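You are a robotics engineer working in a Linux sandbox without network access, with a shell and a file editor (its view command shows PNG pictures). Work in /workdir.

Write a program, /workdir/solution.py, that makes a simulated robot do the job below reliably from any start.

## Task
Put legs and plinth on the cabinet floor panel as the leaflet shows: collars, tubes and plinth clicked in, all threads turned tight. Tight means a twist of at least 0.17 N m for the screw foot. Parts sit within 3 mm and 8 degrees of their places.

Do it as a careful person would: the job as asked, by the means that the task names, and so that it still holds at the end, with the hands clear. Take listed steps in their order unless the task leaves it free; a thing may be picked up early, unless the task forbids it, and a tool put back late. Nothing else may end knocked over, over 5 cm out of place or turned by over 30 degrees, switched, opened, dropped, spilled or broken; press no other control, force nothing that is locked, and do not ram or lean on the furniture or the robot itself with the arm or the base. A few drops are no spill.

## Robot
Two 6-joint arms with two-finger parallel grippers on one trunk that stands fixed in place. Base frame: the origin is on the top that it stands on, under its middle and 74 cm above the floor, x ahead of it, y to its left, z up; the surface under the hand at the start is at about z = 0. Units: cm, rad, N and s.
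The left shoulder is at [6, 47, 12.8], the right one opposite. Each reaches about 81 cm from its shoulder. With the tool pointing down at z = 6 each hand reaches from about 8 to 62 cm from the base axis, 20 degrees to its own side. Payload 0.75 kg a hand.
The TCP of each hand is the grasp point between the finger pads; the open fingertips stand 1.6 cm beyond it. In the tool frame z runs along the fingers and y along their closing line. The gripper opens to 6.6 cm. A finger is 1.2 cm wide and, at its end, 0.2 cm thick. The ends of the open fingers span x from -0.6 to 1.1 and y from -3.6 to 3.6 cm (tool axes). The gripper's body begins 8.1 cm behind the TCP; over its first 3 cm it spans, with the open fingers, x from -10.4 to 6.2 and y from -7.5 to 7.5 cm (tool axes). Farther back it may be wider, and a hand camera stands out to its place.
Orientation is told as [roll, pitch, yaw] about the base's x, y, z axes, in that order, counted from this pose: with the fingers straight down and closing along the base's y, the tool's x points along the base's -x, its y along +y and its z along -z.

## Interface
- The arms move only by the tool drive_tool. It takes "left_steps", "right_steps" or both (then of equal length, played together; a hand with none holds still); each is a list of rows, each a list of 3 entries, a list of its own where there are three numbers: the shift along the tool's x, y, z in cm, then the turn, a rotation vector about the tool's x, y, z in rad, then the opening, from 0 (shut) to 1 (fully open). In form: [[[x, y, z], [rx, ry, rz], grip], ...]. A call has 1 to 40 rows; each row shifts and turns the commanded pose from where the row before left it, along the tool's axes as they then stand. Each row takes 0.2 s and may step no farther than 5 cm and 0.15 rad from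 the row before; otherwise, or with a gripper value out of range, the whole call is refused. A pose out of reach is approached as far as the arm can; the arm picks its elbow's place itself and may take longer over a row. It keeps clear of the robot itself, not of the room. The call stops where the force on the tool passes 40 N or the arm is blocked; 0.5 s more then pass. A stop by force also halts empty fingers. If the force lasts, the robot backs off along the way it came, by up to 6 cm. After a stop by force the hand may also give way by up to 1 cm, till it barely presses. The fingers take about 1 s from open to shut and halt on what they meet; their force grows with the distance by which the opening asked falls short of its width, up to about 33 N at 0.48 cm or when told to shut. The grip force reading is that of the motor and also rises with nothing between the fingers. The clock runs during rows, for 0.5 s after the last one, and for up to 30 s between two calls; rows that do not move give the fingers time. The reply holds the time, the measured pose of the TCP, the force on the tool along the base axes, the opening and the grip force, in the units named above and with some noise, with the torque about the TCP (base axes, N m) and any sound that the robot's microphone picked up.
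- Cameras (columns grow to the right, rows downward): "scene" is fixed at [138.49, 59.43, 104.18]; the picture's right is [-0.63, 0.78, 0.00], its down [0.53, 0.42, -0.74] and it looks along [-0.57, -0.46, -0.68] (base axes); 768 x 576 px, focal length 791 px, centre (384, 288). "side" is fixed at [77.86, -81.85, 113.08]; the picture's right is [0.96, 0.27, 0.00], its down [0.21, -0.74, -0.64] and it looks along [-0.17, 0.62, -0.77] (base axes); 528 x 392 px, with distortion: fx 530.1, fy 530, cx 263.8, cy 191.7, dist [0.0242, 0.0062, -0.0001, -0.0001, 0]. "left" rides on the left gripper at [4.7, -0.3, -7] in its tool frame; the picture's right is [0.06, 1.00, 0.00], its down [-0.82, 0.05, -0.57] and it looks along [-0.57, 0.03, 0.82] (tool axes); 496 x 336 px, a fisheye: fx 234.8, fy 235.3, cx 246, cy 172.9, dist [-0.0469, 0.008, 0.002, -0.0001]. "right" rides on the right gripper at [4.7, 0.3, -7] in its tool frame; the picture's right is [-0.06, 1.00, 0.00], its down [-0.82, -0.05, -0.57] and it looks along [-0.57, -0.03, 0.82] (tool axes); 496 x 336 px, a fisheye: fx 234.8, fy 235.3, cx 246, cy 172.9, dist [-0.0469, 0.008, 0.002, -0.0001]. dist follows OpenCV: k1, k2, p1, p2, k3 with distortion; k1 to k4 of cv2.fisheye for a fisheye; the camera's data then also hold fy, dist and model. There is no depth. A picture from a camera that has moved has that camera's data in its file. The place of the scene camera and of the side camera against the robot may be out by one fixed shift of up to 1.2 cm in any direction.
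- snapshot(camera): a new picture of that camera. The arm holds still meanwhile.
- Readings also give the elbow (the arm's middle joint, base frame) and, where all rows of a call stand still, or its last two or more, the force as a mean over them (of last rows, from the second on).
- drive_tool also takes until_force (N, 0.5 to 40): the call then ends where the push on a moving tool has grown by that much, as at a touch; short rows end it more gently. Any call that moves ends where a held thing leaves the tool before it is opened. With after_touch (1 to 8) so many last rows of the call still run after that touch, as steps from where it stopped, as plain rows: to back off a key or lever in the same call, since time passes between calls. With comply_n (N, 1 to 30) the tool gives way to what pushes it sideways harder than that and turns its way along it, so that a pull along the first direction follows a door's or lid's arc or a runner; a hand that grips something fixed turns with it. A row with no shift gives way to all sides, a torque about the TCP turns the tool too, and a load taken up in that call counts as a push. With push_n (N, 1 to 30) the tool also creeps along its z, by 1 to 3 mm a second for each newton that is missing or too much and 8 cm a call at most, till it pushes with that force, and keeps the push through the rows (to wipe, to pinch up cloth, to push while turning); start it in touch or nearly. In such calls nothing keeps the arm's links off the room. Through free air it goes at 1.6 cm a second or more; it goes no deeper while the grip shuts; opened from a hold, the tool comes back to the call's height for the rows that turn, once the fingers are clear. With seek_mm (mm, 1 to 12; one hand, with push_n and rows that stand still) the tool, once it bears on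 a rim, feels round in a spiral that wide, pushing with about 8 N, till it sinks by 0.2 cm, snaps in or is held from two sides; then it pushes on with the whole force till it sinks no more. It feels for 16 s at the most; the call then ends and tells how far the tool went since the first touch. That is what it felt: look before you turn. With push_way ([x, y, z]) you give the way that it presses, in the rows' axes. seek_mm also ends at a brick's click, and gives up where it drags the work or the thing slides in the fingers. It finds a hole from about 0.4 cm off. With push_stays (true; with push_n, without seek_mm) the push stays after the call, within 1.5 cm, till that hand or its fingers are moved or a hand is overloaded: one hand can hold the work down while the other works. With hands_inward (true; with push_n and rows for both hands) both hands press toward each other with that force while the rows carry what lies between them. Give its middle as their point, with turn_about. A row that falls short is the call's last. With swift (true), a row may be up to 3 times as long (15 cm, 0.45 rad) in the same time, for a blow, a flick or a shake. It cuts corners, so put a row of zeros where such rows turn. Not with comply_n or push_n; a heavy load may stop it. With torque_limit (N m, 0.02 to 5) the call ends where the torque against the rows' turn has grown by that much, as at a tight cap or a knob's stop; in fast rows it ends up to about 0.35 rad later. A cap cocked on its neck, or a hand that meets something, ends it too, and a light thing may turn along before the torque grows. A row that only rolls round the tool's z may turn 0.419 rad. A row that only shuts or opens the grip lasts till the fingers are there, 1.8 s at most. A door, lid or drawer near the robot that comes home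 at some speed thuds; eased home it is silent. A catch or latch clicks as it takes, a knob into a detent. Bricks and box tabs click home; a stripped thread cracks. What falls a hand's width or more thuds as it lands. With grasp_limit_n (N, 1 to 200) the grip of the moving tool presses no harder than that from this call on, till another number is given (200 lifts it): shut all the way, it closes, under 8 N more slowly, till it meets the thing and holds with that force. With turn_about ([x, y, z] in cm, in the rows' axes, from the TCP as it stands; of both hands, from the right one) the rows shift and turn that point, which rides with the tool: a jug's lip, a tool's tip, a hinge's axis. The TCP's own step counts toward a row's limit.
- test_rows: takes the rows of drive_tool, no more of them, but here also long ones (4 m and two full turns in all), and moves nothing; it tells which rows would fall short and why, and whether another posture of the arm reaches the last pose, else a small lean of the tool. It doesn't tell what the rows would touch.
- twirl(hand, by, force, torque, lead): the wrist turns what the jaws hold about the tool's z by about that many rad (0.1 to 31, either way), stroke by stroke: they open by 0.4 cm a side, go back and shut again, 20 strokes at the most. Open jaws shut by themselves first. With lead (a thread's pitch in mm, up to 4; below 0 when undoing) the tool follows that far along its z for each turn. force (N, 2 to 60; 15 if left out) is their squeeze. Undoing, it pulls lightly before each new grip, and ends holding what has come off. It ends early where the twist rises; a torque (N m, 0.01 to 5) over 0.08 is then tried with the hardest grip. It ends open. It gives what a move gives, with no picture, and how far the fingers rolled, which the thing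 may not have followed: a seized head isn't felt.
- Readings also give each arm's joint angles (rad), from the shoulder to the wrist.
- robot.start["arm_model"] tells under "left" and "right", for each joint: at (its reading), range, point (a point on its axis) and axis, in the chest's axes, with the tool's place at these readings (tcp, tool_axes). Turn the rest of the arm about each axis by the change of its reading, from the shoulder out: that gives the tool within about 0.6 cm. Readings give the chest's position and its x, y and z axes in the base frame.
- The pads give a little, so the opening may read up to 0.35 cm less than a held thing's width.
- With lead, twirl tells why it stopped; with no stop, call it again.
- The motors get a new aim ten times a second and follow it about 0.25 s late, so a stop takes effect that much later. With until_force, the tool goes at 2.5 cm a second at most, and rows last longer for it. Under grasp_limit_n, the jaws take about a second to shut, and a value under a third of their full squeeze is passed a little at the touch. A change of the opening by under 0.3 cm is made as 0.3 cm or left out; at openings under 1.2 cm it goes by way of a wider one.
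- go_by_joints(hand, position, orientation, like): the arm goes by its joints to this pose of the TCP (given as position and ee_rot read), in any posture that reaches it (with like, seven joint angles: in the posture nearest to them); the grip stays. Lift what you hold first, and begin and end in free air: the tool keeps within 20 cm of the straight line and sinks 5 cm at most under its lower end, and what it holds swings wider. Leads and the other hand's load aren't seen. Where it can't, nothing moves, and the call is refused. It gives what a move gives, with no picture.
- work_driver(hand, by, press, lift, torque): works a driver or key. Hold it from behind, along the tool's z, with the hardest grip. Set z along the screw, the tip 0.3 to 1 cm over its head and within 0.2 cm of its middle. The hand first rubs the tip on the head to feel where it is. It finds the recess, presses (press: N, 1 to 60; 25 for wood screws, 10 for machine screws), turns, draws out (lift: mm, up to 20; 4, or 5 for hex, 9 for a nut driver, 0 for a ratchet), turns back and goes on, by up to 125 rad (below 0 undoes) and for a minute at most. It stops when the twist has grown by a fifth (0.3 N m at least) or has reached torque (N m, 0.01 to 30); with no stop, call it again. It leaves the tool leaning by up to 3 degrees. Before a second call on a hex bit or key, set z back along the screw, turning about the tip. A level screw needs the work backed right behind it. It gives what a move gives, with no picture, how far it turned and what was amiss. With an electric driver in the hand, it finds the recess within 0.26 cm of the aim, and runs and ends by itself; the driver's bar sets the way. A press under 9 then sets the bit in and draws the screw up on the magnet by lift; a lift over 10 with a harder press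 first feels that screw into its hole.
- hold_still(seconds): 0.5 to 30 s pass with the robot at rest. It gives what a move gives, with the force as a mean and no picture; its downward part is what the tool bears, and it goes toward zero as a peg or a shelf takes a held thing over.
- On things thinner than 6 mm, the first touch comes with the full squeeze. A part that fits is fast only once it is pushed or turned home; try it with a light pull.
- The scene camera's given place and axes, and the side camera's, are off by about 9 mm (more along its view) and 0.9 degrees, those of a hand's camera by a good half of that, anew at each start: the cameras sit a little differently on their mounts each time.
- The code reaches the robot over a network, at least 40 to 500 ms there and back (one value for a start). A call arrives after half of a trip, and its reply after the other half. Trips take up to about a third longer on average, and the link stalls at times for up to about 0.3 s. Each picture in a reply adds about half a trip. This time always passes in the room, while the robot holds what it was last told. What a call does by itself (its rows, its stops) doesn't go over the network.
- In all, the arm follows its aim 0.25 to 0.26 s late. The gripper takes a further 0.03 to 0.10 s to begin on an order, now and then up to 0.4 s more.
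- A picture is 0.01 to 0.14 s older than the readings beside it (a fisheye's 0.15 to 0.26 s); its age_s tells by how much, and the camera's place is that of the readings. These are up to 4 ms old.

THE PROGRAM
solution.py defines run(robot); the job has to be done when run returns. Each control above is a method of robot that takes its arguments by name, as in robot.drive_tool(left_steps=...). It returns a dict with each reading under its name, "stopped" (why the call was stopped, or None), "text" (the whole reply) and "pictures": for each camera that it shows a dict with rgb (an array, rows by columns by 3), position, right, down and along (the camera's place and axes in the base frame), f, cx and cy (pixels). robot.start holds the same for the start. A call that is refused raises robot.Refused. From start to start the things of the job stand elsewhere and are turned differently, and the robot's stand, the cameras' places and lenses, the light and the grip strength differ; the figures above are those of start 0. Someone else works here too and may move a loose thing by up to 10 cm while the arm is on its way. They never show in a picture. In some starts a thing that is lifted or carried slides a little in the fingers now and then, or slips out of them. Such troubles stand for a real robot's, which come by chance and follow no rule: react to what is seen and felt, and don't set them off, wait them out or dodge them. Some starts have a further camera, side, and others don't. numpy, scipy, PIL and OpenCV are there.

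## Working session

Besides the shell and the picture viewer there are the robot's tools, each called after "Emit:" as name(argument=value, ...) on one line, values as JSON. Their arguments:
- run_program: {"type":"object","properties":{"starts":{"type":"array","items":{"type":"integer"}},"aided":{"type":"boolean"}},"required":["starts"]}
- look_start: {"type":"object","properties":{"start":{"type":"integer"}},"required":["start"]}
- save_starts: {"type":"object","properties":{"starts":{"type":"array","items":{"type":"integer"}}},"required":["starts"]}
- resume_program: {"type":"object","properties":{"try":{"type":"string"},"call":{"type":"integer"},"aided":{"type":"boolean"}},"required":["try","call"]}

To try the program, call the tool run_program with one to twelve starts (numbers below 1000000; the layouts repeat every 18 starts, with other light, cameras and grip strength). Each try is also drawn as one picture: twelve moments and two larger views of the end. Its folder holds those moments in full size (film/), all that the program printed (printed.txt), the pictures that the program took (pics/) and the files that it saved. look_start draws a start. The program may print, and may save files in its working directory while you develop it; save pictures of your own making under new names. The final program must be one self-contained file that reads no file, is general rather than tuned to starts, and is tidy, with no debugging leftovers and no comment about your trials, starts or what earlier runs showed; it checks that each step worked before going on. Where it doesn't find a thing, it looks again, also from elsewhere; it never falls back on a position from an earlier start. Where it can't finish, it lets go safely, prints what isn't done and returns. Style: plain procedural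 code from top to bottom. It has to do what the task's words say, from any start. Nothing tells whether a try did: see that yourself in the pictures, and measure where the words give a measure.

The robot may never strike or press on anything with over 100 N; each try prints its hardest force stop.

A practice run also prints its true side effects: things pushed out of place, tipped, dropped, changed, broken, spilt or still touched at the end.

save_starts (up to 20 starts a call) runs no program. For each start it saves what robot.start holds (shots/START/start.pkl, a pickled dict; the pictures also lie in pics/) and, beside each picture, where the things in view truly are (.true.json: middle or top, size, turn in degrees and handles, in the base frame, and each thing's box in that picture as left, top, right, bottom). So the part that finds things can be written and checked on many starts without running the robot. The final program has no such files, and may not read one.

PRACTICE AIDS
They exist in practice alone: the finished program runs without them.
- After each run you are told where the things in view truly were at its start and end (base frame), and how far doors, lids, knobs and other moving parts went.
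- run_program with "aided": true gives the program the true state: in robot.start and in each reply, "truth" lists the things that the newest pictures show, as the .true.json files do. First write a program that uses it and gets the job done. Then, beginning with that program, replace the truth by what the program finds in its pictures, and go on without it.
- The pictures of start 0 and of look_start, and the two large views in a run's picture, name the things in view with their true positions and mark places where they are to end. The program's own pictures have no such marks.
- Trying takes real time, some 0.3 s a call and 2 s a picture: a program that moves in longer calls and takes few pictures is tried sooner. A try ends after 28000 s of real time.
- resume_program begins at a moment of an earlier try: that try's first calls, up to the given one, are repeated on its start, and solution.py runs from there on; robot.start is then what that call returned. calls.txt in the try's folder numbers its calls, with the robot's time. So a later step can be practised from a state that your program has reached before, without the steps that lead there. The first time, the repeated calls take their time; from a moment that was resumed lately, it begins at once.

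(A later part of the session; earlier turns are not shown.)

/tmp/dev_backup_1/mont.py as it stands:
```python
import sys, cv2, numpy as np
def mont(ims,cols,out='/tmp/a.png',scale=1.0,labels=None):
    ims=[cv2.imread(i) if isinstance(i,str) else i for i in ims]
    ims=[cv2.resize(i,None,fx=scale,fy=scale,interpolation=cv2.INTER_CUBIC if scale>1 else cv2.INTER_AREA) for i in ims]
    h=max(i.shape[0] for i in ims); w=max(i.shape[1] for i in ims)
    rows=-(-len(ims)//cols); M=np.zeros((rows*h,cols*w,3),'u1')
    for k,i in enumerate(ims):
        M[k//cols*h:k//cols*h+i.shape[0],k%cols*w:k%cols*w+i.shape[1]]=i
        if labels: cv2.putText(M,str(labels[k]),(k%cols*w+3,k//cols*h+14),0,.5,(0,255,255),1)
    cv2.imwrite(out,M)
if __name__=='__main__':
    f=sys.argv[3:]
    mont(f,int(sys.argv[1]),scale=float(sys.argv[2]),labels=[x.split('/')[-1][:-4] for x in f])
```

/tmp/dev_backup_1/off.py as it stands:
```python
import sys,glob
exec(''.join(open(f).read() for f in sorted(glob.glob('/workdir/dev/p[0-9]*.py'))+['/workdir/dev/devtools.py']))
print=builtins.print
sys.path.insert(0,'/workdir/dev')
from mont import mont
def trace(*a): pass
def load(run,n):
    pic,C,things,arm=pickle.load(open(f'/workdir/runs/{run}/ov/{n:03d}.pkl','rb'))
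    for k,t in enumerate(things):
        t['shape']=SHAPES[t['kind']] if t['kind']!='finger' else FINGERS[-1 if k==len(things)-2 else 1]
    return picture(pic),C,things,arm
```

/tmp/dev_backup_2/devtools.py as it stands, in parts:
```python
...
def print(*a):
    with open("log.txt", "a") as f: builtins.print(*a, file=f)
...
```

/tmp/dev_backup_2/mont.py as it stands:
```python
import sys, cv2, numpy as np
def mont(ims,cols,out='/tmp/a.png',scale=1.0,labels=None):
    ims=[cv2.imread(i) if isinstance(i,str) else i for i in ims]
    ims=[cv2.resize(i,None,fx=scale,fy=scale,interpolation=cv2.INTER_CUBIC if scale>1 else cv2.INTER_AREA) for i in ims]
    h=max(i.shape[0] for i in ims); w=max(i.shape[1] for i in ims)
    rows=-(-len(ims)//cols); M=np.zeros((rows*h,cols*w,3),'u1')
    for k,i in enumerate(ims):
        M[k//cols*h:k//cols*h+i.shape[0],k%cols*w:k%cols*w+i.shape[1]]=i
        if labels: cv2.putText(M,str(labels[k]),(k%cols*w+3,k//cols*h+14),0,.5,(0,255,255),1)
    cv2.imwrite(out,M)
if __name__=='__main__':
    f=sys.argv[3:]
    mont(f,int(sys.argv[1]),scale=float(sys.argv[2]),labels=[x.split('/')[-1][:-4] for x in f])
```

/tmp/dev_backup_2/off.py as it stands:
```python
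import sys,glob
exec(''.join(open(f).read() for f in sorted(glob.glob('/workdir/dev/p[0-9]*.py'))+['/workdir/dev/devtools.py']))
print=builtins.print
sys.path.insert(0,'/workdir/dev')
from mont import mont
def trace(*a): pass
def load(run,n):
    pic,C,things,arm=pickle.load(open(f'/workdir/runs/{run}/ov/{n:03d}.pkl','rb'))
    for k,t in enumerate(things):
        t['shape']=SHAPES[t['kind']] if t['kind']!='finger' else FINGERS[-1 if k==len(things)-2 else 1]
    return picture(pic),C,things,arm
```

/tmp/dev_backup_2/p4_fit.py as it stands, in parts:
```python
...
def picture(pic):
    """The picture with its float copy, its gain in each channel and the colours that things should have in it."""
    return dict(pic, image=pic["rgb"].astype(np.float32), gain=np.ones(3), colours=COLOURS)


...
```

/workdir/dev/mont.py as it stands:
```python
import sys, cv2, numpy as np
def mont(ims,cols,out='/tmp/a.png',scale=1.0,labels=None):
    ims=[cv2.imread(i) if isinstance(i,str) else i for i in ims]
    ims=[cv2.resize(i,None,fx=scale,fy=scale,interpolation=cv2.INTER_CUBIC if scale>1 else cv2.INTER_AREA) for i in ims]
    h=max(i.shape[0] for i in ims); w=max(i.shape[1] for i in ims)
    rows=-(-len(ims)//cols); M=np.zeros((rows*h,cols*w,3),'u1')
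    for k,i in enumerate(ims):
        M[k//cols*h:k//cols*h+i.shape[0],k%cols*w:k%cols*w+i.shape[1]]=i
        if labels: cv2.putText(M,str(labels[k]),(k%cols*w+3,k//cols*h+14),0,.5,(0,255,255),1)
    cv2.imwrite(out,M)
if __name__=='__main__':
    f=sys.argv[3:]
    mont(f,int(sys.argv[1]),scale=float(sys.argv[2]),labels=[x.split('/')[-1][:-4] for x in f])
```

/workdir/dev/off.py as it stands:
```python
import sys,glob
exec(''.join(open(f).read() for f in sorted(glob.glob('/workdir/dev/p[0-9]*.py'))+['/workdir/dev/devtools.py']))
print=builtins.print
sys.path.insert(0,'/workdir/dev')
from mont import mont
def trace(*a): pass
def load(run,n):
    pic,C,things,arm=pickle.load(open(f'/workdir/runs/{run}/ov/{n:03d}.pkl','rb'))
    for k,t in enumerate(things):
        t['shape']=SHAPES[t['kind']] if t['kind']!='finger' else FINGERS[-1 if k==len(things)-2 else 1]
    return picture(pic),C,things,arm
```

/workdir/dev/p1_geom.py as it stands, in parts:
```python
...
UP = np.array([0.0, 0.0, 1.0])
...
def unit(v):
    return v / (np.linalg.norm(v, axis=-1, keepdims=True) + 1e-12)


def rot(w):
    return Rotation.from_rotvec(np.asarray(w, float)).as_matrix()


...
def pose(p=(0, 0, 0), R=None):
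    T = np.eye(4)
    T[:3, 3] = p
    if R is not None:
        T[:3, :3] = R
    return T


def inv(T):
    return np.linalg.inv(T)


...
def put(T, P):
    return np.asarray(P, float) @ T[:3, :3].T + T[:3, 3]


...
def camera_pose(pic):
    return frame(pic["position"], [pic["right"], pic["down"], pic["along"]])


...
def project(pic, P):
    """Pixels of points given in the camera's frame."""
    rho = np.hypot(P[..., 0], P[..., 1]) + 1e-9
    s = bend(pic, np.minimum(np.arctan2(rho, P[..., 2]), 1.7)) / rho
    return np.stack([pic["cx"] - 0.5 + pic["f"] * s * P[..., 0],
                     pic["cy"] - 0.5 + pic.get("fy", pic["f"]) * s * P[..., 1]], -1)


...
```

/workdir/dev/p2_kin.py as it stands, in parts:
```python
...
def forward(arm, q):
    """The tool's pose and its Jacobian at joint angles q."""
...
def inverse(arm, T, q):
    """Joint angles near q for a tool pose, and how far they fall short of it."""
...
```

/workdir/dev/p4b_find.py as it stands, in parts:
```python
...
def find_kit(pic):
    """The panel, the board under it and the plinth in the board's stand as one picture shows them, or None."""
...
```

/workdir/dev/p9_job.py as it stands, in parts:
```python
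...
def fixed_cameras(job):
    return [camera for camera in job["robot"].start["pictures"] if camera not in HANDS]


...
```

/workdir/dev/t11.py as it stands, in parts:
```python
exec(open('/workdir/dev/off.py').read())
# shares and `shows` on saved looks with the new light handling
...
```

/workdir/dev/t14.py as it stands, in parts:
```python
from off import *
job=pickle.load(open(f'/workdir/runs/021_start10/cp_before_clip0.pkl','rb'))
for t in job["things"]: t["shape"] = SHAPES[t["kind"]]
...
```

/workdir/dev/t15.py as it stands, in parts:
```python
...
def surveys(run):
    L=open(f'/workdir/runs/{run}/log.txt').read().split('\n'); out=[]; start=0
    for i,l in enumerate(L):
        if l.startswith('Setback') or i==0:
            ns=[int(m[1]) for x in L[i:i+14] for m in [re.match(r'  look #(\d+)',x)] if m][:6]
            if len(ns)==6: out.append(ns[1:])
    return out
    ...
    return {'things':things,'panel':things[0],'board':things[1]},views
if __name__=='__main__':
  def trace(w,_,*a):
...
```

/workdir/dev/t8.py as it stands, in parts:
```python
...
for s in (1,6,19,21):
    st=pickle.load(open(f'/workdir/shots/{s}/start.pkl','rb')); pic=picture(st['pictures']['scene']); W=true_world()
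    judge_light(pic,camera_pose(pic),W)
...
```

```bash
cd /workdir; for f in shots/10/pics/*.true.json; do echo $f; python3 -c "
import json,sys
d=json.load(open('$f'))
for t in d if isinstance(d,list) else d.get('things',d):
    if 'leaflet' in t['name'] or t['name'] not in ('leg tube','leg collar','screw foot','plinth clip'): print(t)
"; done; python3 dev/mont.py 2 1.0 runs/022_start10/film/11_1359s.png runs/022_start15/film/11*.png runs/022_start0/film/07*.png shots/10/pics/000_scene.png
```

```text
shots/10/pics/000_left.true.json
{'name': 'plinth', 'centre': [42.9, 5.5, 5.5], 'size': [38.0, 3.2, 9.2], 'yaw': 90.0, 'tilt': 0, 'foot_top_z': [0.9, 10.1], 'box': [-6, 96, 21, 130]}
shots/10/pics/000_right.true.json
{'name': 'plinth', 'centre': [42.9, 5.5, 5.5], 'size': [38.0, 3.2, 9.2], 'yaw': 90.0, 'tilt': 0, 'foot_top_z': [0.9, 10.1]}
shots/10/pics/000_scene.true.json
{'name': 'plinth', 'centre': [42.9, 5.5, 5.5], 'size': [38.0, 3.2, 9.2], 'yaw': 90.0, 'tilt': 0, 'foot_top_z': [0.9, 10.1], 'box': [215, 153, 340, 332]}
shots/10/pics/000_side.true.json
{'name': 'plinth', 'centre': [42.9, 5.5, 5.5], 'size': [38.0, 3.2, 9.2], 'yaw': 90.0, 'tilt': 0, 'foot_top_z': [0.9, 10.1], 'box': [291, 155, 384, 254]}
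```

View /tmp/a.png

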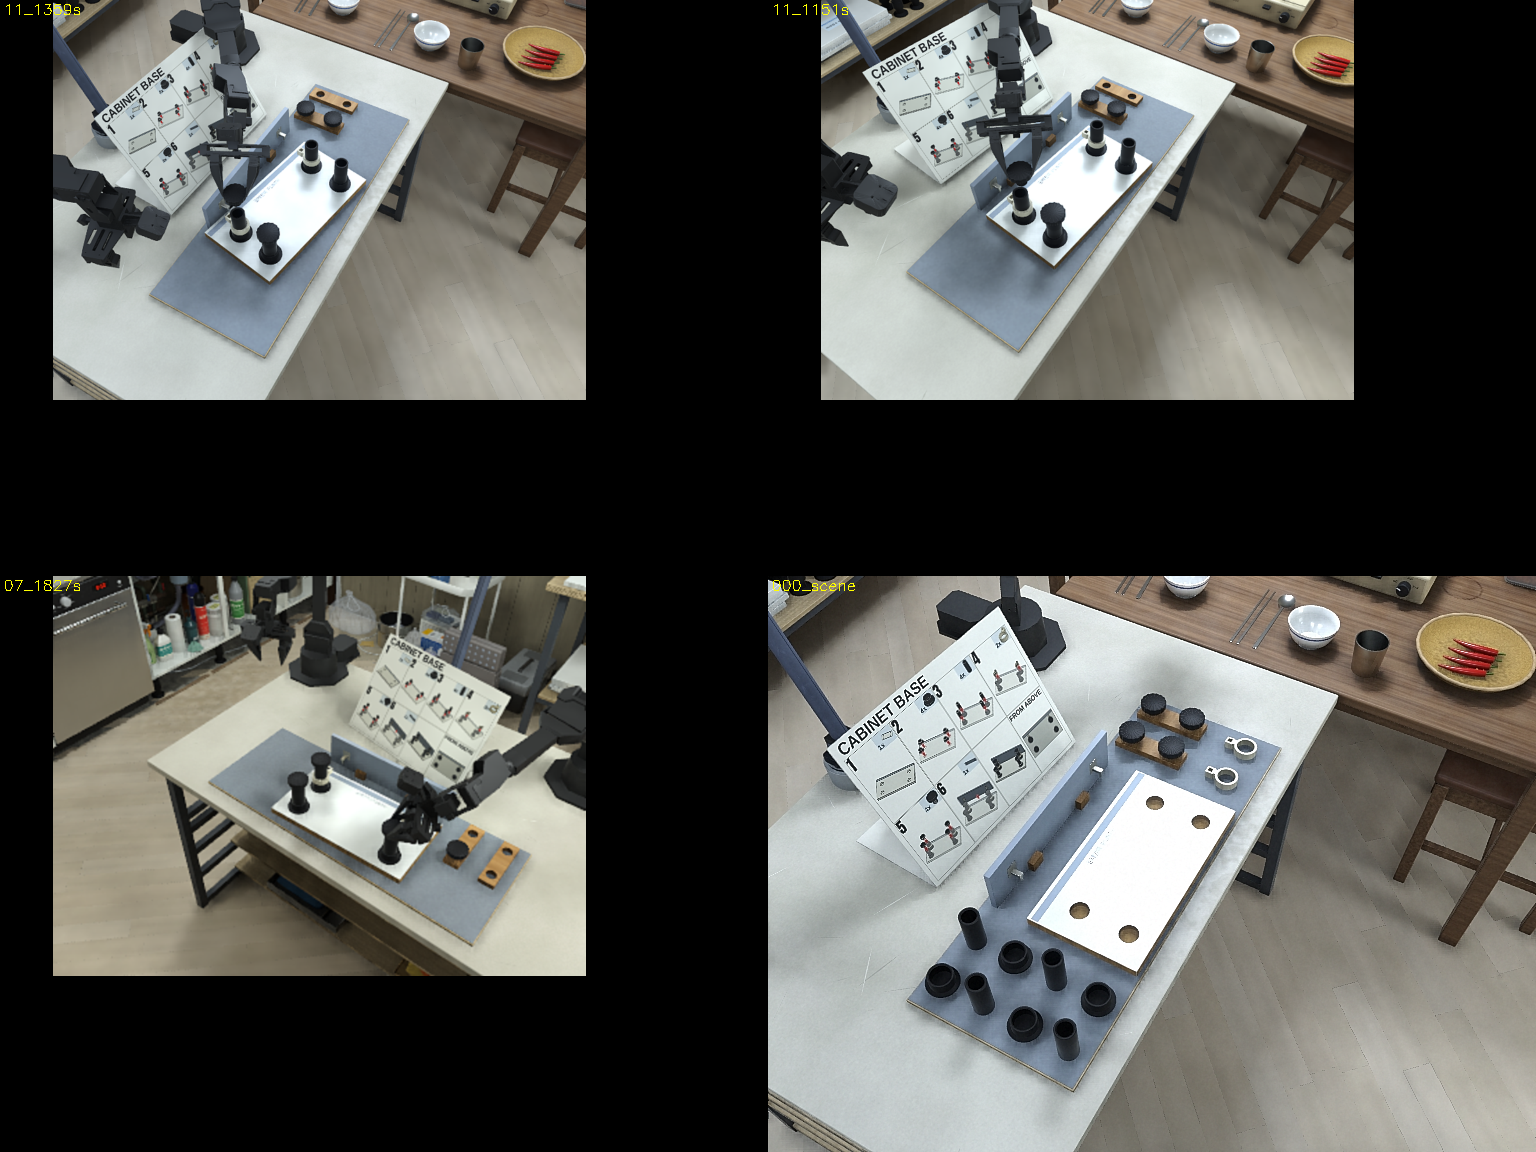

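```bash
cd /workdir; cat > /tmp/leaf.py <<'E'
exec(open('/workdir/dev/off.py').read())
import json
from scipy.optimize import least_squares
def corners(x,y,yaw):
    R=rot(UP*np.radians(yaw-90)); P=np.array([[-9.65,-21,26.5],[-9.65,21,26.5],[9.65,21,0],[9.65,-21,0]])
    return P@R.T+[x,y,0]
st=pickle.load(open('/workdir/shots/10/start.pkl','rb')); pic=st['pictures']['scene']; C=camera_pose(pic)
uv=np.array([(58,177),(231,30),(306,169),(170,309)])
r=least_squares(lambda p:(project(pic,put(inv(C),corners(*p)))-uv).ravel(),[20,5,90]); print(r.x,r.fun)
L={10:r.x}
for s in range(18):
    for f in glob.glob(f'shots/{s}/pics/*.true.json'):
        d=json.load(open(f))
        for t in d if isinstance(d,list) else d.get('things',d):
            if 'leaflet' in t['name']: L[s]=np.array(t['centre'][:2]+[t['yaw']])
pickle.dump(L,open('/tmp/leaf.pkl','wb'))
def sheet(s):
    c=corners(*L[s]); u,v=np.meshgrid(np.linspace(0,1,43),np.linspace(0,1,33))
    return (c[0]+(c[1]-c[0])*u[...,None]+(c[3]-c[0])*v[...,None]).reshape(-1,3)
def joints(arm,q):
    T=np.eye(4); out=[]
    for point,axis,R in zip(arm["points"],arm["axes"],rot(arm["axes"]*(q-arm["at"])[:,None])):
        out.append(put(T,point)); T=T@pose(point-R@point,R)
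    return np.array(out)
def link_gap(arm,q,s):
    j=joints(arm,q); S=sheet(s); o=[]
    for a,b in ((1,2),(2,4)):
        P=np.linspace(j[a],j[b],30); d=np.linalg.norm(P[:,None]-S,axis=2); i,k=np.unravel_index(d.argmin(),d.shape); o.append((round(d.min(),1),i,S[k].round(0)))
    return o
if __name__=='__main__':
  for run,s in (('021_start10',10),('022_start0',0),('022_start10',10),('022_start15',15)):
    lines=open(f'runs/{run}/log.txt').read().split('\n')
    k=[i for i,l in enumerate(lines) if 'leant' in l][0]
    import re
    n=[int(re.search(r'#(\d+)',l).group(1)) for l in lines[k-8:k+4] if l.startswith('  look')]
    for m in n:
        pic,C,things,arm=load(run,m); print(run,m,forward(arm['real'],arm['q'])[0][:3,3],arm['q'],link_gap(arm['real'],arm['q'],s))
  for run in sorted(glob.glob('runs/022_start*')):
    s=int(run.split('start')[1])%18; res=[]
    for f in sorted(glob.glob(run+'/ov/*.pkl')):
        arm=pickle.load(open(f,'rb'))[3]
        if arm: 
            g=link_gap(arm['real'],arm['q'],s); res.append((min(g[0][0],g[1][0]),arm['hand'],f[-7:-4],forward(arm['real'],arm['q'])[0][:3,3].round(0).tolist()))
    res.sort(); print(run,[r for r in res if r[1]=='left'][:40:8],[r for r in res if r[1]=='right'][:2])
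E
python3 /tmp/leaf.py
```

```text
[22.69  6.4  85.48] [ -8.75 -10.8   -8.83  -2.11  11.77   2.93   8.07   7.69]
021_start10 137 [63.6  40.07  2.92] [ 0.04  0.59  1.52  0.42  0.49 -0.76] [(np.float64(17.1), np.int64(15), array([16., 28., 25.])), (np.float64(22.3), np.int64(0), array([15., 28., 26.]))]
021_start10 138 [55.2   1.8   8.29] [ 0.8   0.81  0.93 -0.31  0.85  0.46] [(np.float64(4.7), np.int64(22), array([17., 28., 24.])), (np.float64(8.9), np.int64(0), array([17., 28., 24.]))]
022_start0 184 [55.23 -6.78 17.35] [ 0.79  0.88  0.67  0.37  0.67 -0.53] [(np.float64(8.3), np.int64(25), array([18., 25., 23.])), (np.float64(9.5), np.int64(0), array([18., 25., 22.]))]
022_start10 166 [43.03 40.05  8.48] [-0.19  0.    2.48  1.75  0.68 -2.45] [(np.float64(18.9), np.int64(14), array([15., 28., 26.])), (np.float64(21.3), np.int64(12), array([15., 28., 26.]))]
022_start10 167 [43.08 40.21  5.37] [-0.19  0.11  2.5   1.89  0.71 -2.64] [(np.float64(18.8), np.int64(14), array([15., 28., 26.])), (np.float64(21.7), np.int64(11), array([15., 28., 26.]))]
022_start10 168 [ 49.58 -12.    20.49] [ 0.88  0.8   0.72  0.31  0.62 -0.48] [(np.float64(3.4), np.int64(22), array([17., 28., 24.])), (np.float64(7.9), np.int64(0), array([16., 26., 25.]))]
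022_start15 159 [52.27 41.12  7.96] [-0.16  0.25  2.15  1.77  0.67 -2.23] [(np.float64(16.8), np.int64(14), array([14., 31., 26.])), (np.float64(22.4), np.int64(5), array([14., 31., 26.]))]
022_start15 160 [52.18 40.98  5.06] [-0.16  0.32  2.16  1.88  0.69 -2.37] [(np.float64(16.9), np.int64(14), array([14., 31., 26.])), (np.float64(22.7), np.int64(4), array([14., 31., 26.]))]
022_start15 161 [52.6  -9.4  19.57] [ 0.85  0.81  0.74  0.07  0.58 -0.  ] [(np.float64(2.7), np.int64(21), array([16., 30., 23.])), (np.float64(8.7), np.int64(0), array([15., 27., 24.]))]
runs/022_start0 [(np.float64(8.3), 'left', '184', [55.0, -7.0, 17.0]), (np.float64(9.7), 'left', '058', [52.0, 2.0, 8.0]), (np.float64(11.0), 'left', '113', [58.0, 5.0, 10.0]), (np.float64(13.5), 'left', '245', [43.0, 7.0, 13.0]), (np.float64(15.4), 'left', '232', [54.0, 20.0, 13.0])] [(np.float64(15.3), 'right', '092', [56.0, 5.0, 5.0]), (np.float64(15.3), 'right', '117', [57.0, 5.0, 7.0])]
runs/022_start10 [(np.float64(3.4), 'left', '168', [50.0, -12.0, 20.0]), (np.float64(6.0), 'left', '014', [55.0, -0.0, 6.0]), (np.float64(10.3), 'left', '105', [55.0, 18.0, 7.0]), (np.float64(12.1), 'left', '156', [53.0, 17.0, 20.0]), (np.float64(16.5), 'left', '099', [64.0, 40.0, 6.0])] [(np.float64(13.7), 'right', '091', [55.0, 2.0, 4.0]), (np.float64(14.2), 'right', '114', [55.0, 3.0, 7.0])]
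runs/022_start13 [(np.float64(11.9), 'left', '134', [53.0, -8.0, 19.0]), (np.float64(13.5), 'left', '027', [54.0, 1.0, 13.0]), (np.float64(16.2), 'left', '197', [42.0, 6.0, 10.0]), (np.float64(18.6), 'left', '055', [65.0, 20.0, 13.0]), (np.float64(18.8), 'left', '193', [54.0, 20.0, 13.0])] [(np.float64(14.1), 'right', '084', [55.0, 3.0, 5.0]), (np.float64(14.6), 'right', '083', [55.0, 3.0, 8.0])]
runs/022_start15 [(np.float64(2.7), 'left', '161', [53.0, -9.0, 20.0]), (np.float64(5.3), 'left', '013', [55.0, 1.0, 9.0]), (np.float64(9.1), 'left', '105', [56.0, 19.0, 7.0]), (np.float64(10.4), 'left', '153', [53.0, 17.0, 20.0]), (np.float64(15.2), 'left', '097', [65.0, 41.0, 6.0])] [(np.float64(17.0), 'right', '089', [55.0, 2.0, 5.0]), (np.float64(17.7), 'right', '088', [55.0, 2.0, 8.0])]
runs/022_start20 [(np.float64(13.7), 'left', '014', [56.0, -1.0, 6.0]), (np.float64(14.5), 'left', '027', [56.0, 1.0, 13.0]), (np.float64(19.5), 'left', '030', [57.0, 18.0, 10.0])] [(np.float64(18.2), 'right', '025', [56.0, 1.0, 9.0]), (np.float64(19.0), 'right', '055', [52.0, -1.0, 11.0])]
runs/022_start5 [(np.float64(11.4), 'left', '152', [50.0, -9.0, 18.0]), (np.float64(11.6), 'left', '168', [50.0, -9.0, 18.0]), (np.float64(12.7), 'left', '072', [51.0, -1.0, 14.0]), (np.float64(14.1), 'left', '027', [55.0, 2.0, 13.0]), (np.float64(18.7), 'left', '215', [63.0, 16.0, 17.0])] [(np.float64(13.8), 'right', '089', [54.0, 2.0, 5.0]), (np.float64(14.2), 'right', '088', [54.0, 2.0, 7.0])]
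runs/022_start58 [(np.float64(13.3), 'left', '029', [52.0, 1.0, 7.0]), (np.float64(14.4), 'left', '086', [51.0, -2.0, 11.0]), (np.float64(19.2), 'left', '094', [65.0, 19.0, 12.0]), (np.float64(20.0), 'left', '032', [54.0, 19.0, 8.0]), (np.float64(20.2), 'left', '120', [42.0, 20.0, 23.0])] [(np.float64(15.1), 'right', '025', [53.0, 0.0, 9.0]), (np.float64(15.5), 'right', '104', [51.0, -1.0, 11.0])]
runs/022_start7 [(np.float64(5.2), 'left', '146', [49.0, -11.0, 19.0]), (np.float64(6.9), 'left', '014', [55.0, 2.0, 7.0]), (np.float64(8.9), 'left', '196', [41.0, 4.0, 9.0]), (np.float64(10.1), 'left', '177', [64.0, 12.0, 13.0]), (np.float64(10.8), 'left', '060', [64.0, 18.0, 13.0])] [(np.float64(14.0), 'right', '089', [54.0, 2.0, 5.0]), (np.float64(14.1), 'right', '112', [54.0, 3.0, 7.0])]
```

```bash
cd /workdir; cat > /tmp/leaf2.py <<'E'
exec(open('/tmp/leaf.py').read().split("if __name__")[0].replace('-9.65,','-3.9,'))
import re
print({k:v.round(1).tolist() for k,v in L.items()})
for run,s in (('021_start10',10),('022_start0',0),('022_start10',10),('022_start15',15)):
    lines=open(f'runs/{run}/log.txt').read().split('\n')
    k=[i for i,l in enumerate(lines) if 'leant' in l][0]
    m=[int(re.search(r'#(\d+)',l).group(1)) for l in lines[k-22:k+4] if l.startswith('  look')][-1]
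    pic,C,things,arm=load(run,m); T=forward(arm['real'],arm['q'])[0]
    p=np.array(re.search(r'\[([^]]*)\]',lines[k]).group(1).split(),float)
    q=inverse(arm['real'],pose(p,T[:3,:3]),arm['q'])[0]
    print(run,m,p,q,link_gap(arm['real'],q,s))
for run in sorted(glob.glob('runs/02[12]_start*')):
    s=int(run.split('start')[1])%18; res=[]
    for f in sorted(glob.glob(run+'/ov/*.pkl')):
        arm=pickle.load(open(f,'rb'))[3]
        if arm: 
            g=link_gap(arm['real'],arm['q'],s); res.append((float(min(g[0][0],g[1][0])),arm['hand'],f[-7:-4],forward(arm['real'],arm['q'])[0][:3,3].round(0).tolist()))
    res.sort(); print(run,[r for r in res if r[1]=='left'][:12:3],[r for r in res if r[1]=='right'][:1])
E
python3 /tmp/leaf2.py
```

```text
[19.76  6.33 86.48] [ 4.   -1.34  0.36  3.47 -1.78 -3.   -3.36  1.69]
{10: [19.8, 6.3, 86.5], 0: [20.3, 3.0, 78.0], 1: [22.1, 3.2, 86.0], 2: [17.2, 2.1, 88.0], 3: [20.8, 3.4, 79.0], 4: [18.5, 4.0, 98.0], 5: [17.6, 2.4, 88.0], 6: [17.9, 5.1, 88.0], 7: [20.1, 9.1, 94.0], 8: [21.0, 6.8, 97.0], 9: [18.9, 2.9, 94.0], 11: [21.6, 5.6, 92.0], 12: [22.9, 2.3, 89.0], 13: [16.3, 4.0, 91.0], 14: [20.9, 8.6, 88.0], 15: [20.5, 8.5, 82.0], 16: [19.7, 2.4, 95.0], 17: [19.8, 4.0, 96.0]}
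021_start10 138 [55.19  1.61  6.75] [ 0.8   0.83  0.94 -0.33  0.82  0.48] [(np.float64(3.9), np.int64(23), array([18., 27., 25.])), (np.float64(7.1), np.int64(0), array([18., 28., 26.]))]
022_start0 184 [55.57 -7.36 14.1 ] [ 0.79  0.93  0.69  0.4   0.61 -0.57] [(np.float64(5.8), np.int64(28), array([22., 24., 24.])), (np.float64(5.9), np.int64(0), array([22., 24., 25.]))]
022_start10 168 [ 49.57 -12.09  20.6 ] [ 0.88  0.81  0.71  0.31  0.63 -0.48] [(np.float64(2.5), np.int64(24), array([18., 28., 26.])), (np.float64(5.9), np.int64(0), array([17., 27., 26.]))]
022_start15 161 [52.5  -9.38 19.64] [0.85 0.8  0.75 0.06 0.57 0.  ] [(np.float64(0.3), np.int64(24), array([20., 30., 26.])), (np.float64(4.1), np.int64(0), array([19., 27., 26.]))]
runs/021_start0 [(6.3, 'left', '029', [52.0, -0.0, 6.0]), (6.7, 'left', '148', [56.0, 3.0, 8.0]), (7.5, 'left', '078', [52.0, 2.0, 8.0]), (8.0, 'left', '013', [56.0, 2.0, 9.0])] [(12.7, 'right', '150', [56.0, 3.0, 11.0])]
runs/021_start10 [(4.0, 'left', '138', [55.0, 2.0, 8.0]), (4.5, 'left', '021', [51.0, -2.0, 6.0]), (4.6, 'left', '059', [51.0, -3.0, 14.0]), (4.7, 'left', '020', [51.0, -2.0, 9.0])] [(12.4, 'right', '140', [55.0, 2.0, 11.0])]
runs/021_start13 [(10.6, 'left', '166', [55.0, 3.0, 8.0]), (10.9, 'left', '043', [51.0, -1.0, 6.0]), (11.0, 'left', '102', [51.0, -1.0, 14.0]), (11.1, 'left', '115', [56.0, 3.0, 8.0])] [(12.0, 'right', '168', [55.0, 3.0, 11.0])]
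runs/021_start15 [(1.9, 'left', '021', [52.0, -1.0, 6.0]), (2.1, 'left', '036', [52.0, -1.0, 6.0]), (3.2, 'left', '066', [51.0, 1.0, 8.0]), (9.1, 'left', '022', [65.0, 19.0, 9.0])] [(19.8, 'right', '062', [52.0, 0.0, 11.0])]
runs/021_start20 [(10.2, 'left', '133', [56.0, 1.0, 8.0]), (11.7, 'left', '014', [56.0, -2.0, 6.0]), (11.8, 'left', '071', [53.0, -1.0, 8.0]), (12.0, 'left', '070', [53.0, -1.0, 11.0])] [(11.5, 'right', '135', [57.0, 1.0, 11.0])]
runs/021_start5 [(11.8, 'left', '042', [61.0, -1.0, 6.0]), (17.7, 'left', '077', [53.0, 17.0, 20.0]), (17.7, 'left', '209', [53.0, 17.0, 20.0]), (20.5, 'left', '025', [58.0, 31.0, 20.0])] [(16.5, 'right', '033', [51.0, -4.0, 11.0])]
runs/021_start58 [(10.7, 'left', '043', [50.0, -2.0, 6.0]), (10.9, 'left', '072', [51.0, -1.0, 8.0]), (11.1, 'left', '071', [51.0, -1.0, 11.0]), (11.2, 'left', '070', [51.0, -1.0, 14.0])] [(12.8, 'right', '024', [51.0, -1.0, 10.0])]
runs/021_start7 [(1.5, 'left', '099', [55.0, 1.0, 8.0]), (4.1, 'left', '059', [51.0, -1.0, 8.0]), (4.2, 'left', '072', [51.0, -1.0, 14.0]), (4.5, 'left', '014', [54.0, 2.0, 7.0])] [(11.5, 'right', '147', [55.0, 1.0, 11.0])]
runs/022_start0 [(6.2, 'left', '184', [55.0, -7.0, 17.0]), (6.9, 'left', '088', [56.0, 5.0, 8.0]), (7.7, 'left', '029', [56.0, 2.0, 6.0]), (8.0, 'left', '013', [56.0, 2.0, 9.0])] [(12.4, 'right', '117', [57.0, 5.0, 7.0])]
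runs/022_start10 [(2.6, 'left', '168', [50.0, -12.0, 20.0]), (4.4, 'left', '075', [51.0, -2.0, 10.0]), (4.6, 'left', '058', [51.0, -2.0, 11.0]), (5.6, 'left', '013', [55.0, -0.0, 9.0])] [(12.6, 'right', '091', [55.0, 2.0, 4.0])]
runs/022_start13 [(9.3, 'left', '134', [53.0, -8.0, 19.0]), (10.6, 'left', '067', [52.0, -1.0, 14.0]), (11.0, 'left', '053', [51.0, -1.0, 11.0]), (11.2, 'left', '052', [51.0, -1.0, 14.0])] [(11.4, 'right', '084', [55.0, 3.0, 5.0])]
runs/022_start15 [(0.3, 'left', '161', [53.0, -9.0, 20.0]), (3.0, 'left', '014', [55.0, 1.0, 6.0]), (3.1, 'left', '073', [52.0, 2.0, 11.0]), (3.3, 'left', '012', [55.0, 1.0, 13.0])] [(14.3, 'right', '089', [55.0, 2.0, 5.0])]
runs/022_start20 [(11.5, 'left', '014', [56.0, -1.0, 6.0]), (11.7, 'left', '013', [56.0, -1.0, 10.0]), (12.1, 'left', '029', [56.0, 1.0, 7.0]), (17.4, 'left', '002', [54.0, 16.0, 20.0])] [(15.8, 'right', '025', [56.0, 1.0, 9.0])]
runs/022_start5 [(8.7, 'left', '152', [50.0, -9.0, 18.0]), (8.9, 'left', '160', [50.0, -9.0, 18.0]), (9.0, 'left', '164', [50.0, -9.0, 18.0]), (9.0, 'left', '170', [50.0, -9.0, 18.0])] [(10.9, 'right', '089', [54.0, 2.0, 5.0])]
runs/022_start58 [(10.6, 'left', '029', [52.0, 1.0, 7.0]), (11.3, 'left', '108', [51.0, -1.0, 8.0]), (11.6, 'left', '106', [51.0, -1.0, 14.0]), (11.8, 'left', '086', [51.0, -2.0, 11.0])] [(12.1, 'right', '025', [53.0, 0.0, 9.0])]
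runs/022_start7 [(2.3, 'left', '146', [49.0, -11.0, 19.0]), (3.4, 'left', '085', [55.0, 2.0, 8.0]), (4.4, 'left', '058', [51.0, -1.0, 11.0]), (4.5, 'left', '057', [51.0, -1.0, 14.0])] [(11.2, 'right', '112', [54.0, 3.0, 7.0])]
```

```bash
cd /workdir; cat > /tmp/leaf3.py <<'E'
exec(open('/tmp/leaf.py').read().split("if __name__")[0].replace('-9.65,','-3.9,'))
import re
def local(arm,q,s):
    j=joints(arm,q); S=sheet(s)-j[1]
    out=unit((j[2]-j[1])*[1,1,0]); side=np.cross(UP,out); along=np.cos(q[1])*UP+np.sin(q[1])*out; fwd=np.cross(side,along)
    P=np.c_[S@along,S@fwd,S@side]
    d=np.maximum(np.maximum([12,-2,-1]-P,P-[32,7,1]),0); k=np.linalg.norm(d,axis=1).argmin()
    return round(float(np.linalg.norm(d[k])),1),P[k].round(1).tolist()
for run,s in (('021_start10',10),('022_start0',0),('022_start10',10),('022_start15',15)):
    lines=open(f'runs/{run}/log.txt').read().split('\n')
    k=[i for i,l in enumerate(lines) if 'leant' in l][0]
    m=[int(re.search(r'#(\d+)',l).group(1)) for l in lines[k-22:k+4] if l.startswith('  look')][-1]
    pic,C,things,arm=load(run,m); T=forward(arm['real'],arm['q'])[0]
    p=np.array(re.search(r'\[([^]]*)\]',lines[k]).group(1).split(),float)
    q=inverse(arm['real'],pose(p,T[:3,:3]),arm['q'])[0]
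    print(run,m,p,q,local(arm['model'],q,s),arm['errors'][:9])
for run in sorted(glob.glob('runs/02[12]_start*')):
    s=int(run.split('start')[1])%18; res=[]
    for f in sorted(glob.glob(run+'/ov/*.pkl')):
        arm=pickle.load(open(f,'rb'))[3]
        if arm and arm['hand']=='left': 
            res.append((local(arm['model'],arm['q'],s),f[-7:-4],arm['q'][:2].round(2).tolist()))
    res.sort(); print(run,res[:6:2])
E
python3 /tmp/leaf3.py
```

```text
[19.76  6.33 86.48] [ 4.   -1.34  0.36  3.47 -1.78 -3.   -3.36  1.69]
021_start10 138 [55.19  1.61  6.75] [ 0.8   0.83  0.94 -0.33  0.82  0.48] (3.5, [23.9, 8.0, -4.3]) [-0.01 -0.01 -0.01 -0.    0.01  0.09 -0.49 -1.61 -0.  ]
022_start0 184 [55.57 -7.36 14.1 ] [ 0.79  0.93  0.69  0.4   0.61 -0.57] (3.8, [28.8, 7.6, -4.7]) [-0.01 -0.   -0.01  0.03 -0.01  0.04 -0.1   0.4   0.04]
022_start10 168 [ 49.57 -12.09  20.6 ] [ 0.88  0.81  0.71  0.31  0.63 -0.48] (2.1, [24.3, 7.7, -2.9]) [-0.   -0.01 -0.01 -0.    0.02  0.09 -0.51 -1.58  0.01]
022_start15 161 [52.5  -9.38 19.64] [0.85 0.8  0.75 0.06 0.57 0.  ] (0.0, [24.9, 6.1, -0.8]) [ 0.01  0.   -0.   -0.07 -0.02  0.01 -0.37 -0.51  0.03]
runs/021_start0 [((4.2, [28.8, 8.2, -5.0]), '029', [0.8, 0.82]), ((4.6, [28.5, 9.1, -5.0]), '027', [0.8, 0.79]), ((4.7, [28.7, 8.2, -5.5]), '148', [0.78, 0.82])]
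runs/021_start10 [((3.7, [23.8, 8.4, -4.4]), '138', [0.8, 0.81]), ((4.0, [23.6, 8.6, -4.7]), '021', [0.79, 0.8]), ((4.0, [24.1, 8.1, -4.9]), '060', [0.81, 0.75])]
runs/021_start13 [((8.0, [21.5, 9.6, -8.6]), '166', [0.81, 0.81]), ((8.1, [21.3, 9.9, -8.6]), '104', [0.81, 0.79]), ((8.3, [21.1, 10.3, -8.6]), '103', [0.81, 0.77])]
runs/021_start15 [((1.4, [24.1, 7.5, -2.2]), '021', [0.77, 0.81]), ((1.6, [24.2, 7.5, -2.5]), '020', [0.76, 0.78]), ((1.7, [24.2, 7.5, -2.6]), '035', [0.76, 0.78])]
runs/021_start20 [((7.9, [24.2, 10.0, -8.3]), '133', [0.82, 0.87]), ((9.5, [23.4, 10.3, -10.0]), '014', [0.75, 0.84]), ((9.5, [23.8, 10.1, -10.0]), '071', [0.78, 0.76])]
runs/021_start5 [((9.9, [23.3, 9.6, -10.6]), '042', [0.67, 0.96]), ((10.4, [22.9, 10.1, -10.9]), '040', [0.67, 0.9]), ((15.3, [20.2, 13.3, -15.0]), '121', [0.58, 0.39])]
runs/021_start58 [((8.5, [21.0, 10.5, -8.8]), '043', [0.81, 0.8]), ((8.8, [20.8, 10.8, -8.9]), '072', [0.81, 0.79]), ((8.8, [21.2, 10.3, -9.1]), '042', [0.81, 0.78])]
runs/021_start7 [((1.8, [20.6, 7.6, -2.7]), '099', [0.84, 0.85]), ((4.4, [20.1, 8.3, -5.2]), '059', [0.74, 0.73]), ((4.5, [19.9, 8.7, -5.2]), '058', [0.74, 0.71])]
runs/022_start0 [((4.2, [28.6, 8.2, -5.1]), '182', [0.78, 0.88]), ((4.6, [28.6, 8.3, -5.4]), '180', [0.78, 0.84]), ((5.5, [28.0, 10.2, -5.4]), '077', [0.79, 0.74])]
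runs/022_start10 [((2.1, [24.3, 7.8, -3.0]), '168', [0.88, 0.8]), ((3.9, [23.9, 8.2, -4.7]), '059', [0.8, 0.78]), ((4.1, [23.7, 8.7, -4.7]), '058', [0.8, 0.76])]
runs/022_start13 [((6.6, [22.0, 9.7, -7.0]), '134', [0.88, 0.82]), ((7.8, [21.3, 10.3, -8.1]), '068', [0.83, 0.78]), ((8.1, [21.1, 10.3, -8.4]), '029', [0.81, 0.81])]
runs/022_start15 [((0.0, [24.9, 6.0, -0.8]), '161', [0.85, 0.81]), ((2.3, [24.3, 7.4, -3.3]), '074', [0.74, 0.74]), ((2.4, [24.2, 7.8, -3.3]), '073', [0.74, 0.73])]
runs/022_start20 [((9.3, [23.7, 9.9, -9.9]), '014', [0.77, 0.83]), ((9.5, [23.7, 10.6, -9.8]), '058', [0.79, 0.74]), ((9.6, [24.0, 10.0, -10.1]), '057', [0.79, 0.73])]
runs/022_start5 [((6.8, [24.9, 9.5, -7.3]), '152', [0.88, 0.81]), ((7.0, [24.7, 9.9, -7.4]), '162', [0.87, 0.79]), ((7.0, [25.1, 9.2, -7.7]), '154', [0.87, 0.78])]
runs/022_start58 [((8.0, [21.2, 10.7, -8.1]), '029', [0.84, 0.8]), ((8.4, [21.3, 10.5, -8.6]), '027', [0.84, 0.77]), ((8.9, [21.0, 10.6, -9.1]), '107', [0.81, 0.76])]
runs/022_start7 [((2.6, [20.5, 8.3, -3.3]), '146', [0.84, 0.74]), ((3.8, [19.9, 8.5, -4.5]), '085', [0.75, 0.79]), ((3.9, [20.0, 8.7, -4.5]), '072', [0.76, 0.75])]
```

```bash
cd /workdir; cat > /tmp/leaf4.py <<'E'
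exec(open('/tmp/leaf.py').read().split("if __name__")[0].replace('-9.65,','-3.9,'))
ims=[]
for s in (0,7,15,10):
    st=pickle.load(open(f'/workdir/shots/{s}/start.pkl','rb')); pic=st['pictures']['scene']
    things=find_kit(picture(pic)); C=camera_pose(pic)
    C=pose([59.2,5.5,2.7])@inv(things[0]['T'])@C
    im=pic['rgb'][...,::-1].copy(); uv=project(pic,put(inv(C),corners(*L[s])))
    cv2.polylines(im,[uv.round().astype(np.int32)],True,(0,0,255),1); ims.append(im)
mont(ims,2)
E
python3 /tmp/leaf4.py
```

```text
[19.76  6.33 86.48] [ 4.   -1.34  0.36  3.47 -1.78 -3.   -3.36  1.69]
```

View /tmp/a.png

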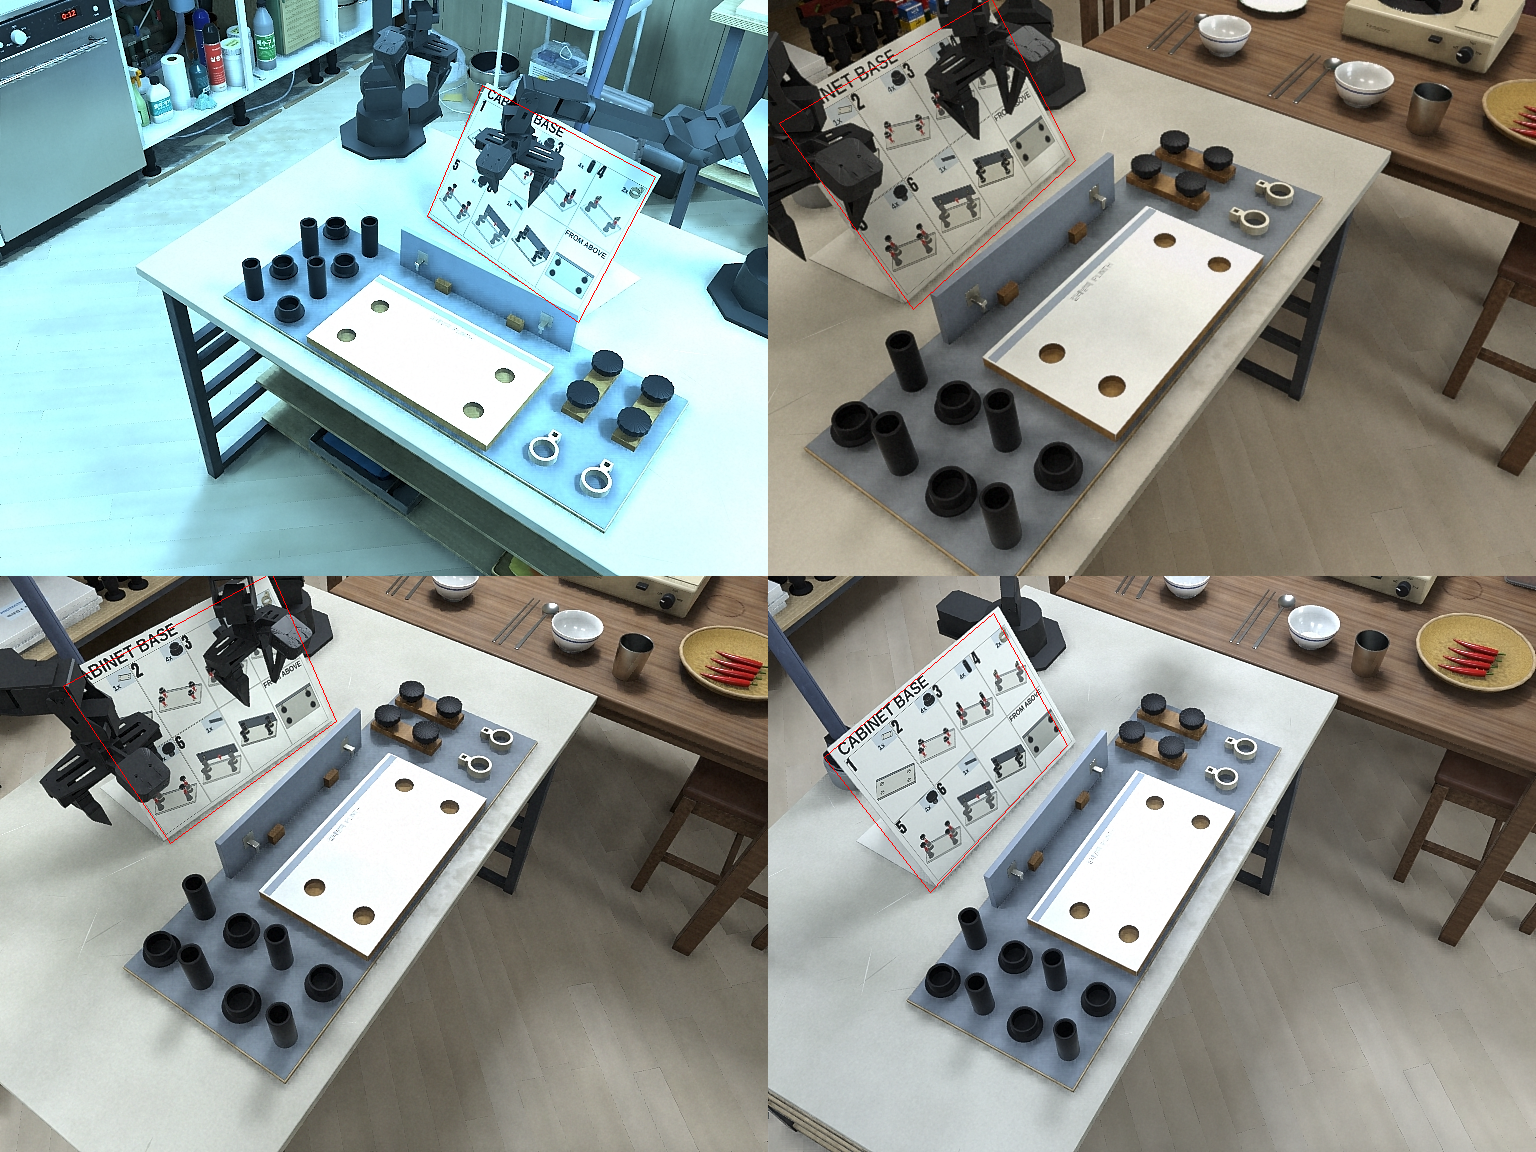

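```bash
cd /workdir/runs; grep -h Setback 02[012]_start*/log.txt | sort | uniq -c | sort -rn; grep -n -B45 -m1 "TILT" 022_start58/log.txt | cut -c1-260
```

```text
     29 Setback: a part is not to be found.
     12 Setback: the fingers have no hold of a foot.
      6 Setback: a clip is not where it was seen.
      5 Setback: the right hand's picture does not match the kit.
      5 Setback: a collar does not get to its place.
      5 Setback: a clip does not get to its place.
      4 Setback: the left hand's picture does not match the kit.
      2 Setback: a plinth is not where it was seen.
      2 Setback: a collar is not where it was seen.
      1 Setback: the right arm does not reach [ 46.1 -32.1  11.5].
      1 Setback: the right arm does not reach [ 46.  -32.5  13.6].
      1 Setback: the right arm does not reach [ 45.9 -32.3  10.1].
      1 Setback: row 18 steps farther than a row can; nothing moved.
      1 Setback: row 1 steps farther than a row can; nothing moved.
      1 Setback: a tube is not where it was seen.
      1 Setback: a foot does not go into its seat.
183-  pressed 1 [0.11 0.08 0.1 ] [5.38, 4.26, 15.73]
184-CHECKPOINT before_collar0 t 328.6
185-CARRY t=327.5 right collar [ 50.16 -20.39   0.9 ] -> [54.77 -7.92  1.7 ] {'cost': 1.46, 'tilt': 0.9, 'from': 1.7, 'to': 1.18}
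186-  look #48 t=334.5 seen [316. 289.] change [ 0.07  0.1  -0.07] [ 0.3 -0.1  0.1] gain 1.01
187-  shows collar [31. 21.]
188-  look #49 t=336.9 seen [312. 254.] change [-0.01  0.01  0.01] [-0.   0.1  0.1] gain 1.06
189-  shows collar [67. 48.]
190-  look #50 t=339.3 seen [214. 157.] change [-0.01  0.   -0.02] [0. 0. 0.] gain 0.94
191-  shows collar [89.19 60.34]
192-    trim [-0.38  0.33  0.05] [ 0.1  0.3 -0.1]
193-    trim [ 0.31 -0.3   0.03] [-0.1 -0.5 -0.9]
194-    trim [-0.14 -0.07 -0.12] [ 0.1  0.3 -0.7]
195-  took collar 4.11 [89.19 60.34] [2.61 0.   2.71]
196-  look #51 t=347.9 seen [156. 137.] change [-0.02  0.04  0.05] [0.1 0.  0.1] gain 0.89
197-  refit #52 t=347.9 seen [55. 45.] change [0.07 0.17 0.11] [ 0.2 -0.   0. ] gain 0.89
198-CHECKPOINT collar0_0 t 350.0
199-    trim [-0.07 -0.05  0.  ] [ 0.4 -0.4 -0.3]
200-  landed collar [-0.11  0.16 -0.78 -0.01  0.02 -0.  ]
201-  lowered [-0.    0.2   0.27  0.   -0.    0.01]
202-  press [0.05 0.24 0.24] [-8.68 -4.39  9.89]
203-  press [0.05 0.23 0.24] [-4.67 -2.97 10.59]
204-  press [0.04 0.24 0.23] [ 4.72  3.81 13.88]
205-  press [0.03 0.22 0.22] [ 1.45  1.26 17.21]
206-  drive t 361.5 [54.5  -8.31  5.45] F [-0.1, 1.2, 20.3] w 4.11  ['heard: snap']
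207-  pressed 1 [-0.03  0.19  0.12] [0.73, 2.17, 19.28]
208-CHECKPOINT before_tube3 t 367.8
209-CARRY t=366.7 right tube [ 65.72 -29.55   0.9 ] -> [50.81 -1.39  2.7 ] {'cost': 2.09, 'tilt': 0.5, 'from': 0.26, 'to': 0.92}
210-  look #53 t=376.2 seen [105.  92.] change [ 0.01 -0.04 -0.01] [-0. -0.  0.] gain 1.12
211-  shows tube [33.06 32.24]
212-  look #54 t=378.0 seen [119.  88.] change [ 0.03 -0.02 -0.01] [-0. -0.  0.] gain 0.99
213-  shows tube [57.27 44.27]
214-  look #55 t=379.8 seen [96. 63.] change [0.01 0.   0.07] [0. 0. 0.] gain 1.06
215-  shows tube [45. 28.]
216-    trim [-0.09  0.17  0.24] [0.1 0.  0.3]
217-    trim [-0.09 -0.12  0.15] [-0.3 -0.3 -0.1]
218-  took tube 3.25 [45. 28.] [ 2.43 -0.    4.4 ]
219-  look #56 t=387.5 seen [168. 159.] change [-0.    0.02  0.03] [-0.  0.  0.] gain 0.80
220-  refit #57 t=387.5 seen [44. 24.] change [0.28 0.3  0.16] [ 3.1 -2.7  0. ] gain 0.80
221-    trim [-0.01 -0.13  0.  ] [ 0.6 -0.7  0. ]
222-  landed tube [ 0.14  0.29  0.15 -0.    0.   -0.  ]
223-CARRY t=395.4 left tube [51.03 -0.96  2.7 ] -> [64.33 19.11  3.1 ] {'cost': 0.15, 'tilt': 0.6, 'from': 4.71, 'to': 5.76}
224-  look #58 t=403.9 seen [291. 212.] change [ 0.06 -0.05  0.07] [-0.2 -0.   0. ] gain 1.50
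225-  shows tube [59.49 16.51]
226-  fill tube [59.49 16.51] 932 616
227-Setback: a tube is not where it was seen.
228:   TRUTH clip [63.5, 31.7, 1.7] y90; clip [63.5, 40.7, 1.7] y90; collar [65.2, -7.9, 3.4] y121; tube [53.5, -4.6, 6.0] y156 TILT 63; foot [52.5, 31.7, 3.0] y90; collar [55.6, 19.0, 3.4] y128; tube [51.1, -39.2, 4.1] y67; foot [43.8, 31.7, 3.0] y90; collar 
```

```bash
cd /workdir/runs; for s in 0 5 7 10 13 15 20 58; do echo "== $s"; grep -h -E "refit" 022_start$s/log.txt | python3 -c "
import sys,re,numpy as np
out=[]
for l in sys.stdin:
    m=re.search(r'#(\d+).*change \[([^]]*)\] \[([^]]*)\]',l); a=np.array(m[2].split(),float); b=np.array(m[3].split(),float)
    if np.linalg.norm(a)>0.35 or np.linalg.norm(b)>2.5: out.append(f'#{m[1]}:{np.linalg.norm(a):.1f}cm/{np.linalg.norm(b):.0f}d')
print(' '.join(out))
"; done
```

```text
== 0
#33:0.2cm/4d #35:0.1cm/3d #74:0.4cm/2d #96:0.1cm/4d #181:0.5cm/4d
== 5
#93:0.1cm/6d #151:0.3cm/4d #199:0.2cm/3d
== 7
#56:0.3cm/4d #127:0.4cm/0d #147:0.4cm/2d
== 10
#56:0.4cm/2d #88:0.1cm/6d #169:0.3cm/3d
== 13
#36:0.1cm/3d #135:0.2cm/3d
== 15
#26:0.4cm/3d #162:0.2cm/3d
== 20

== 58
#57:0.4cm/4d
```

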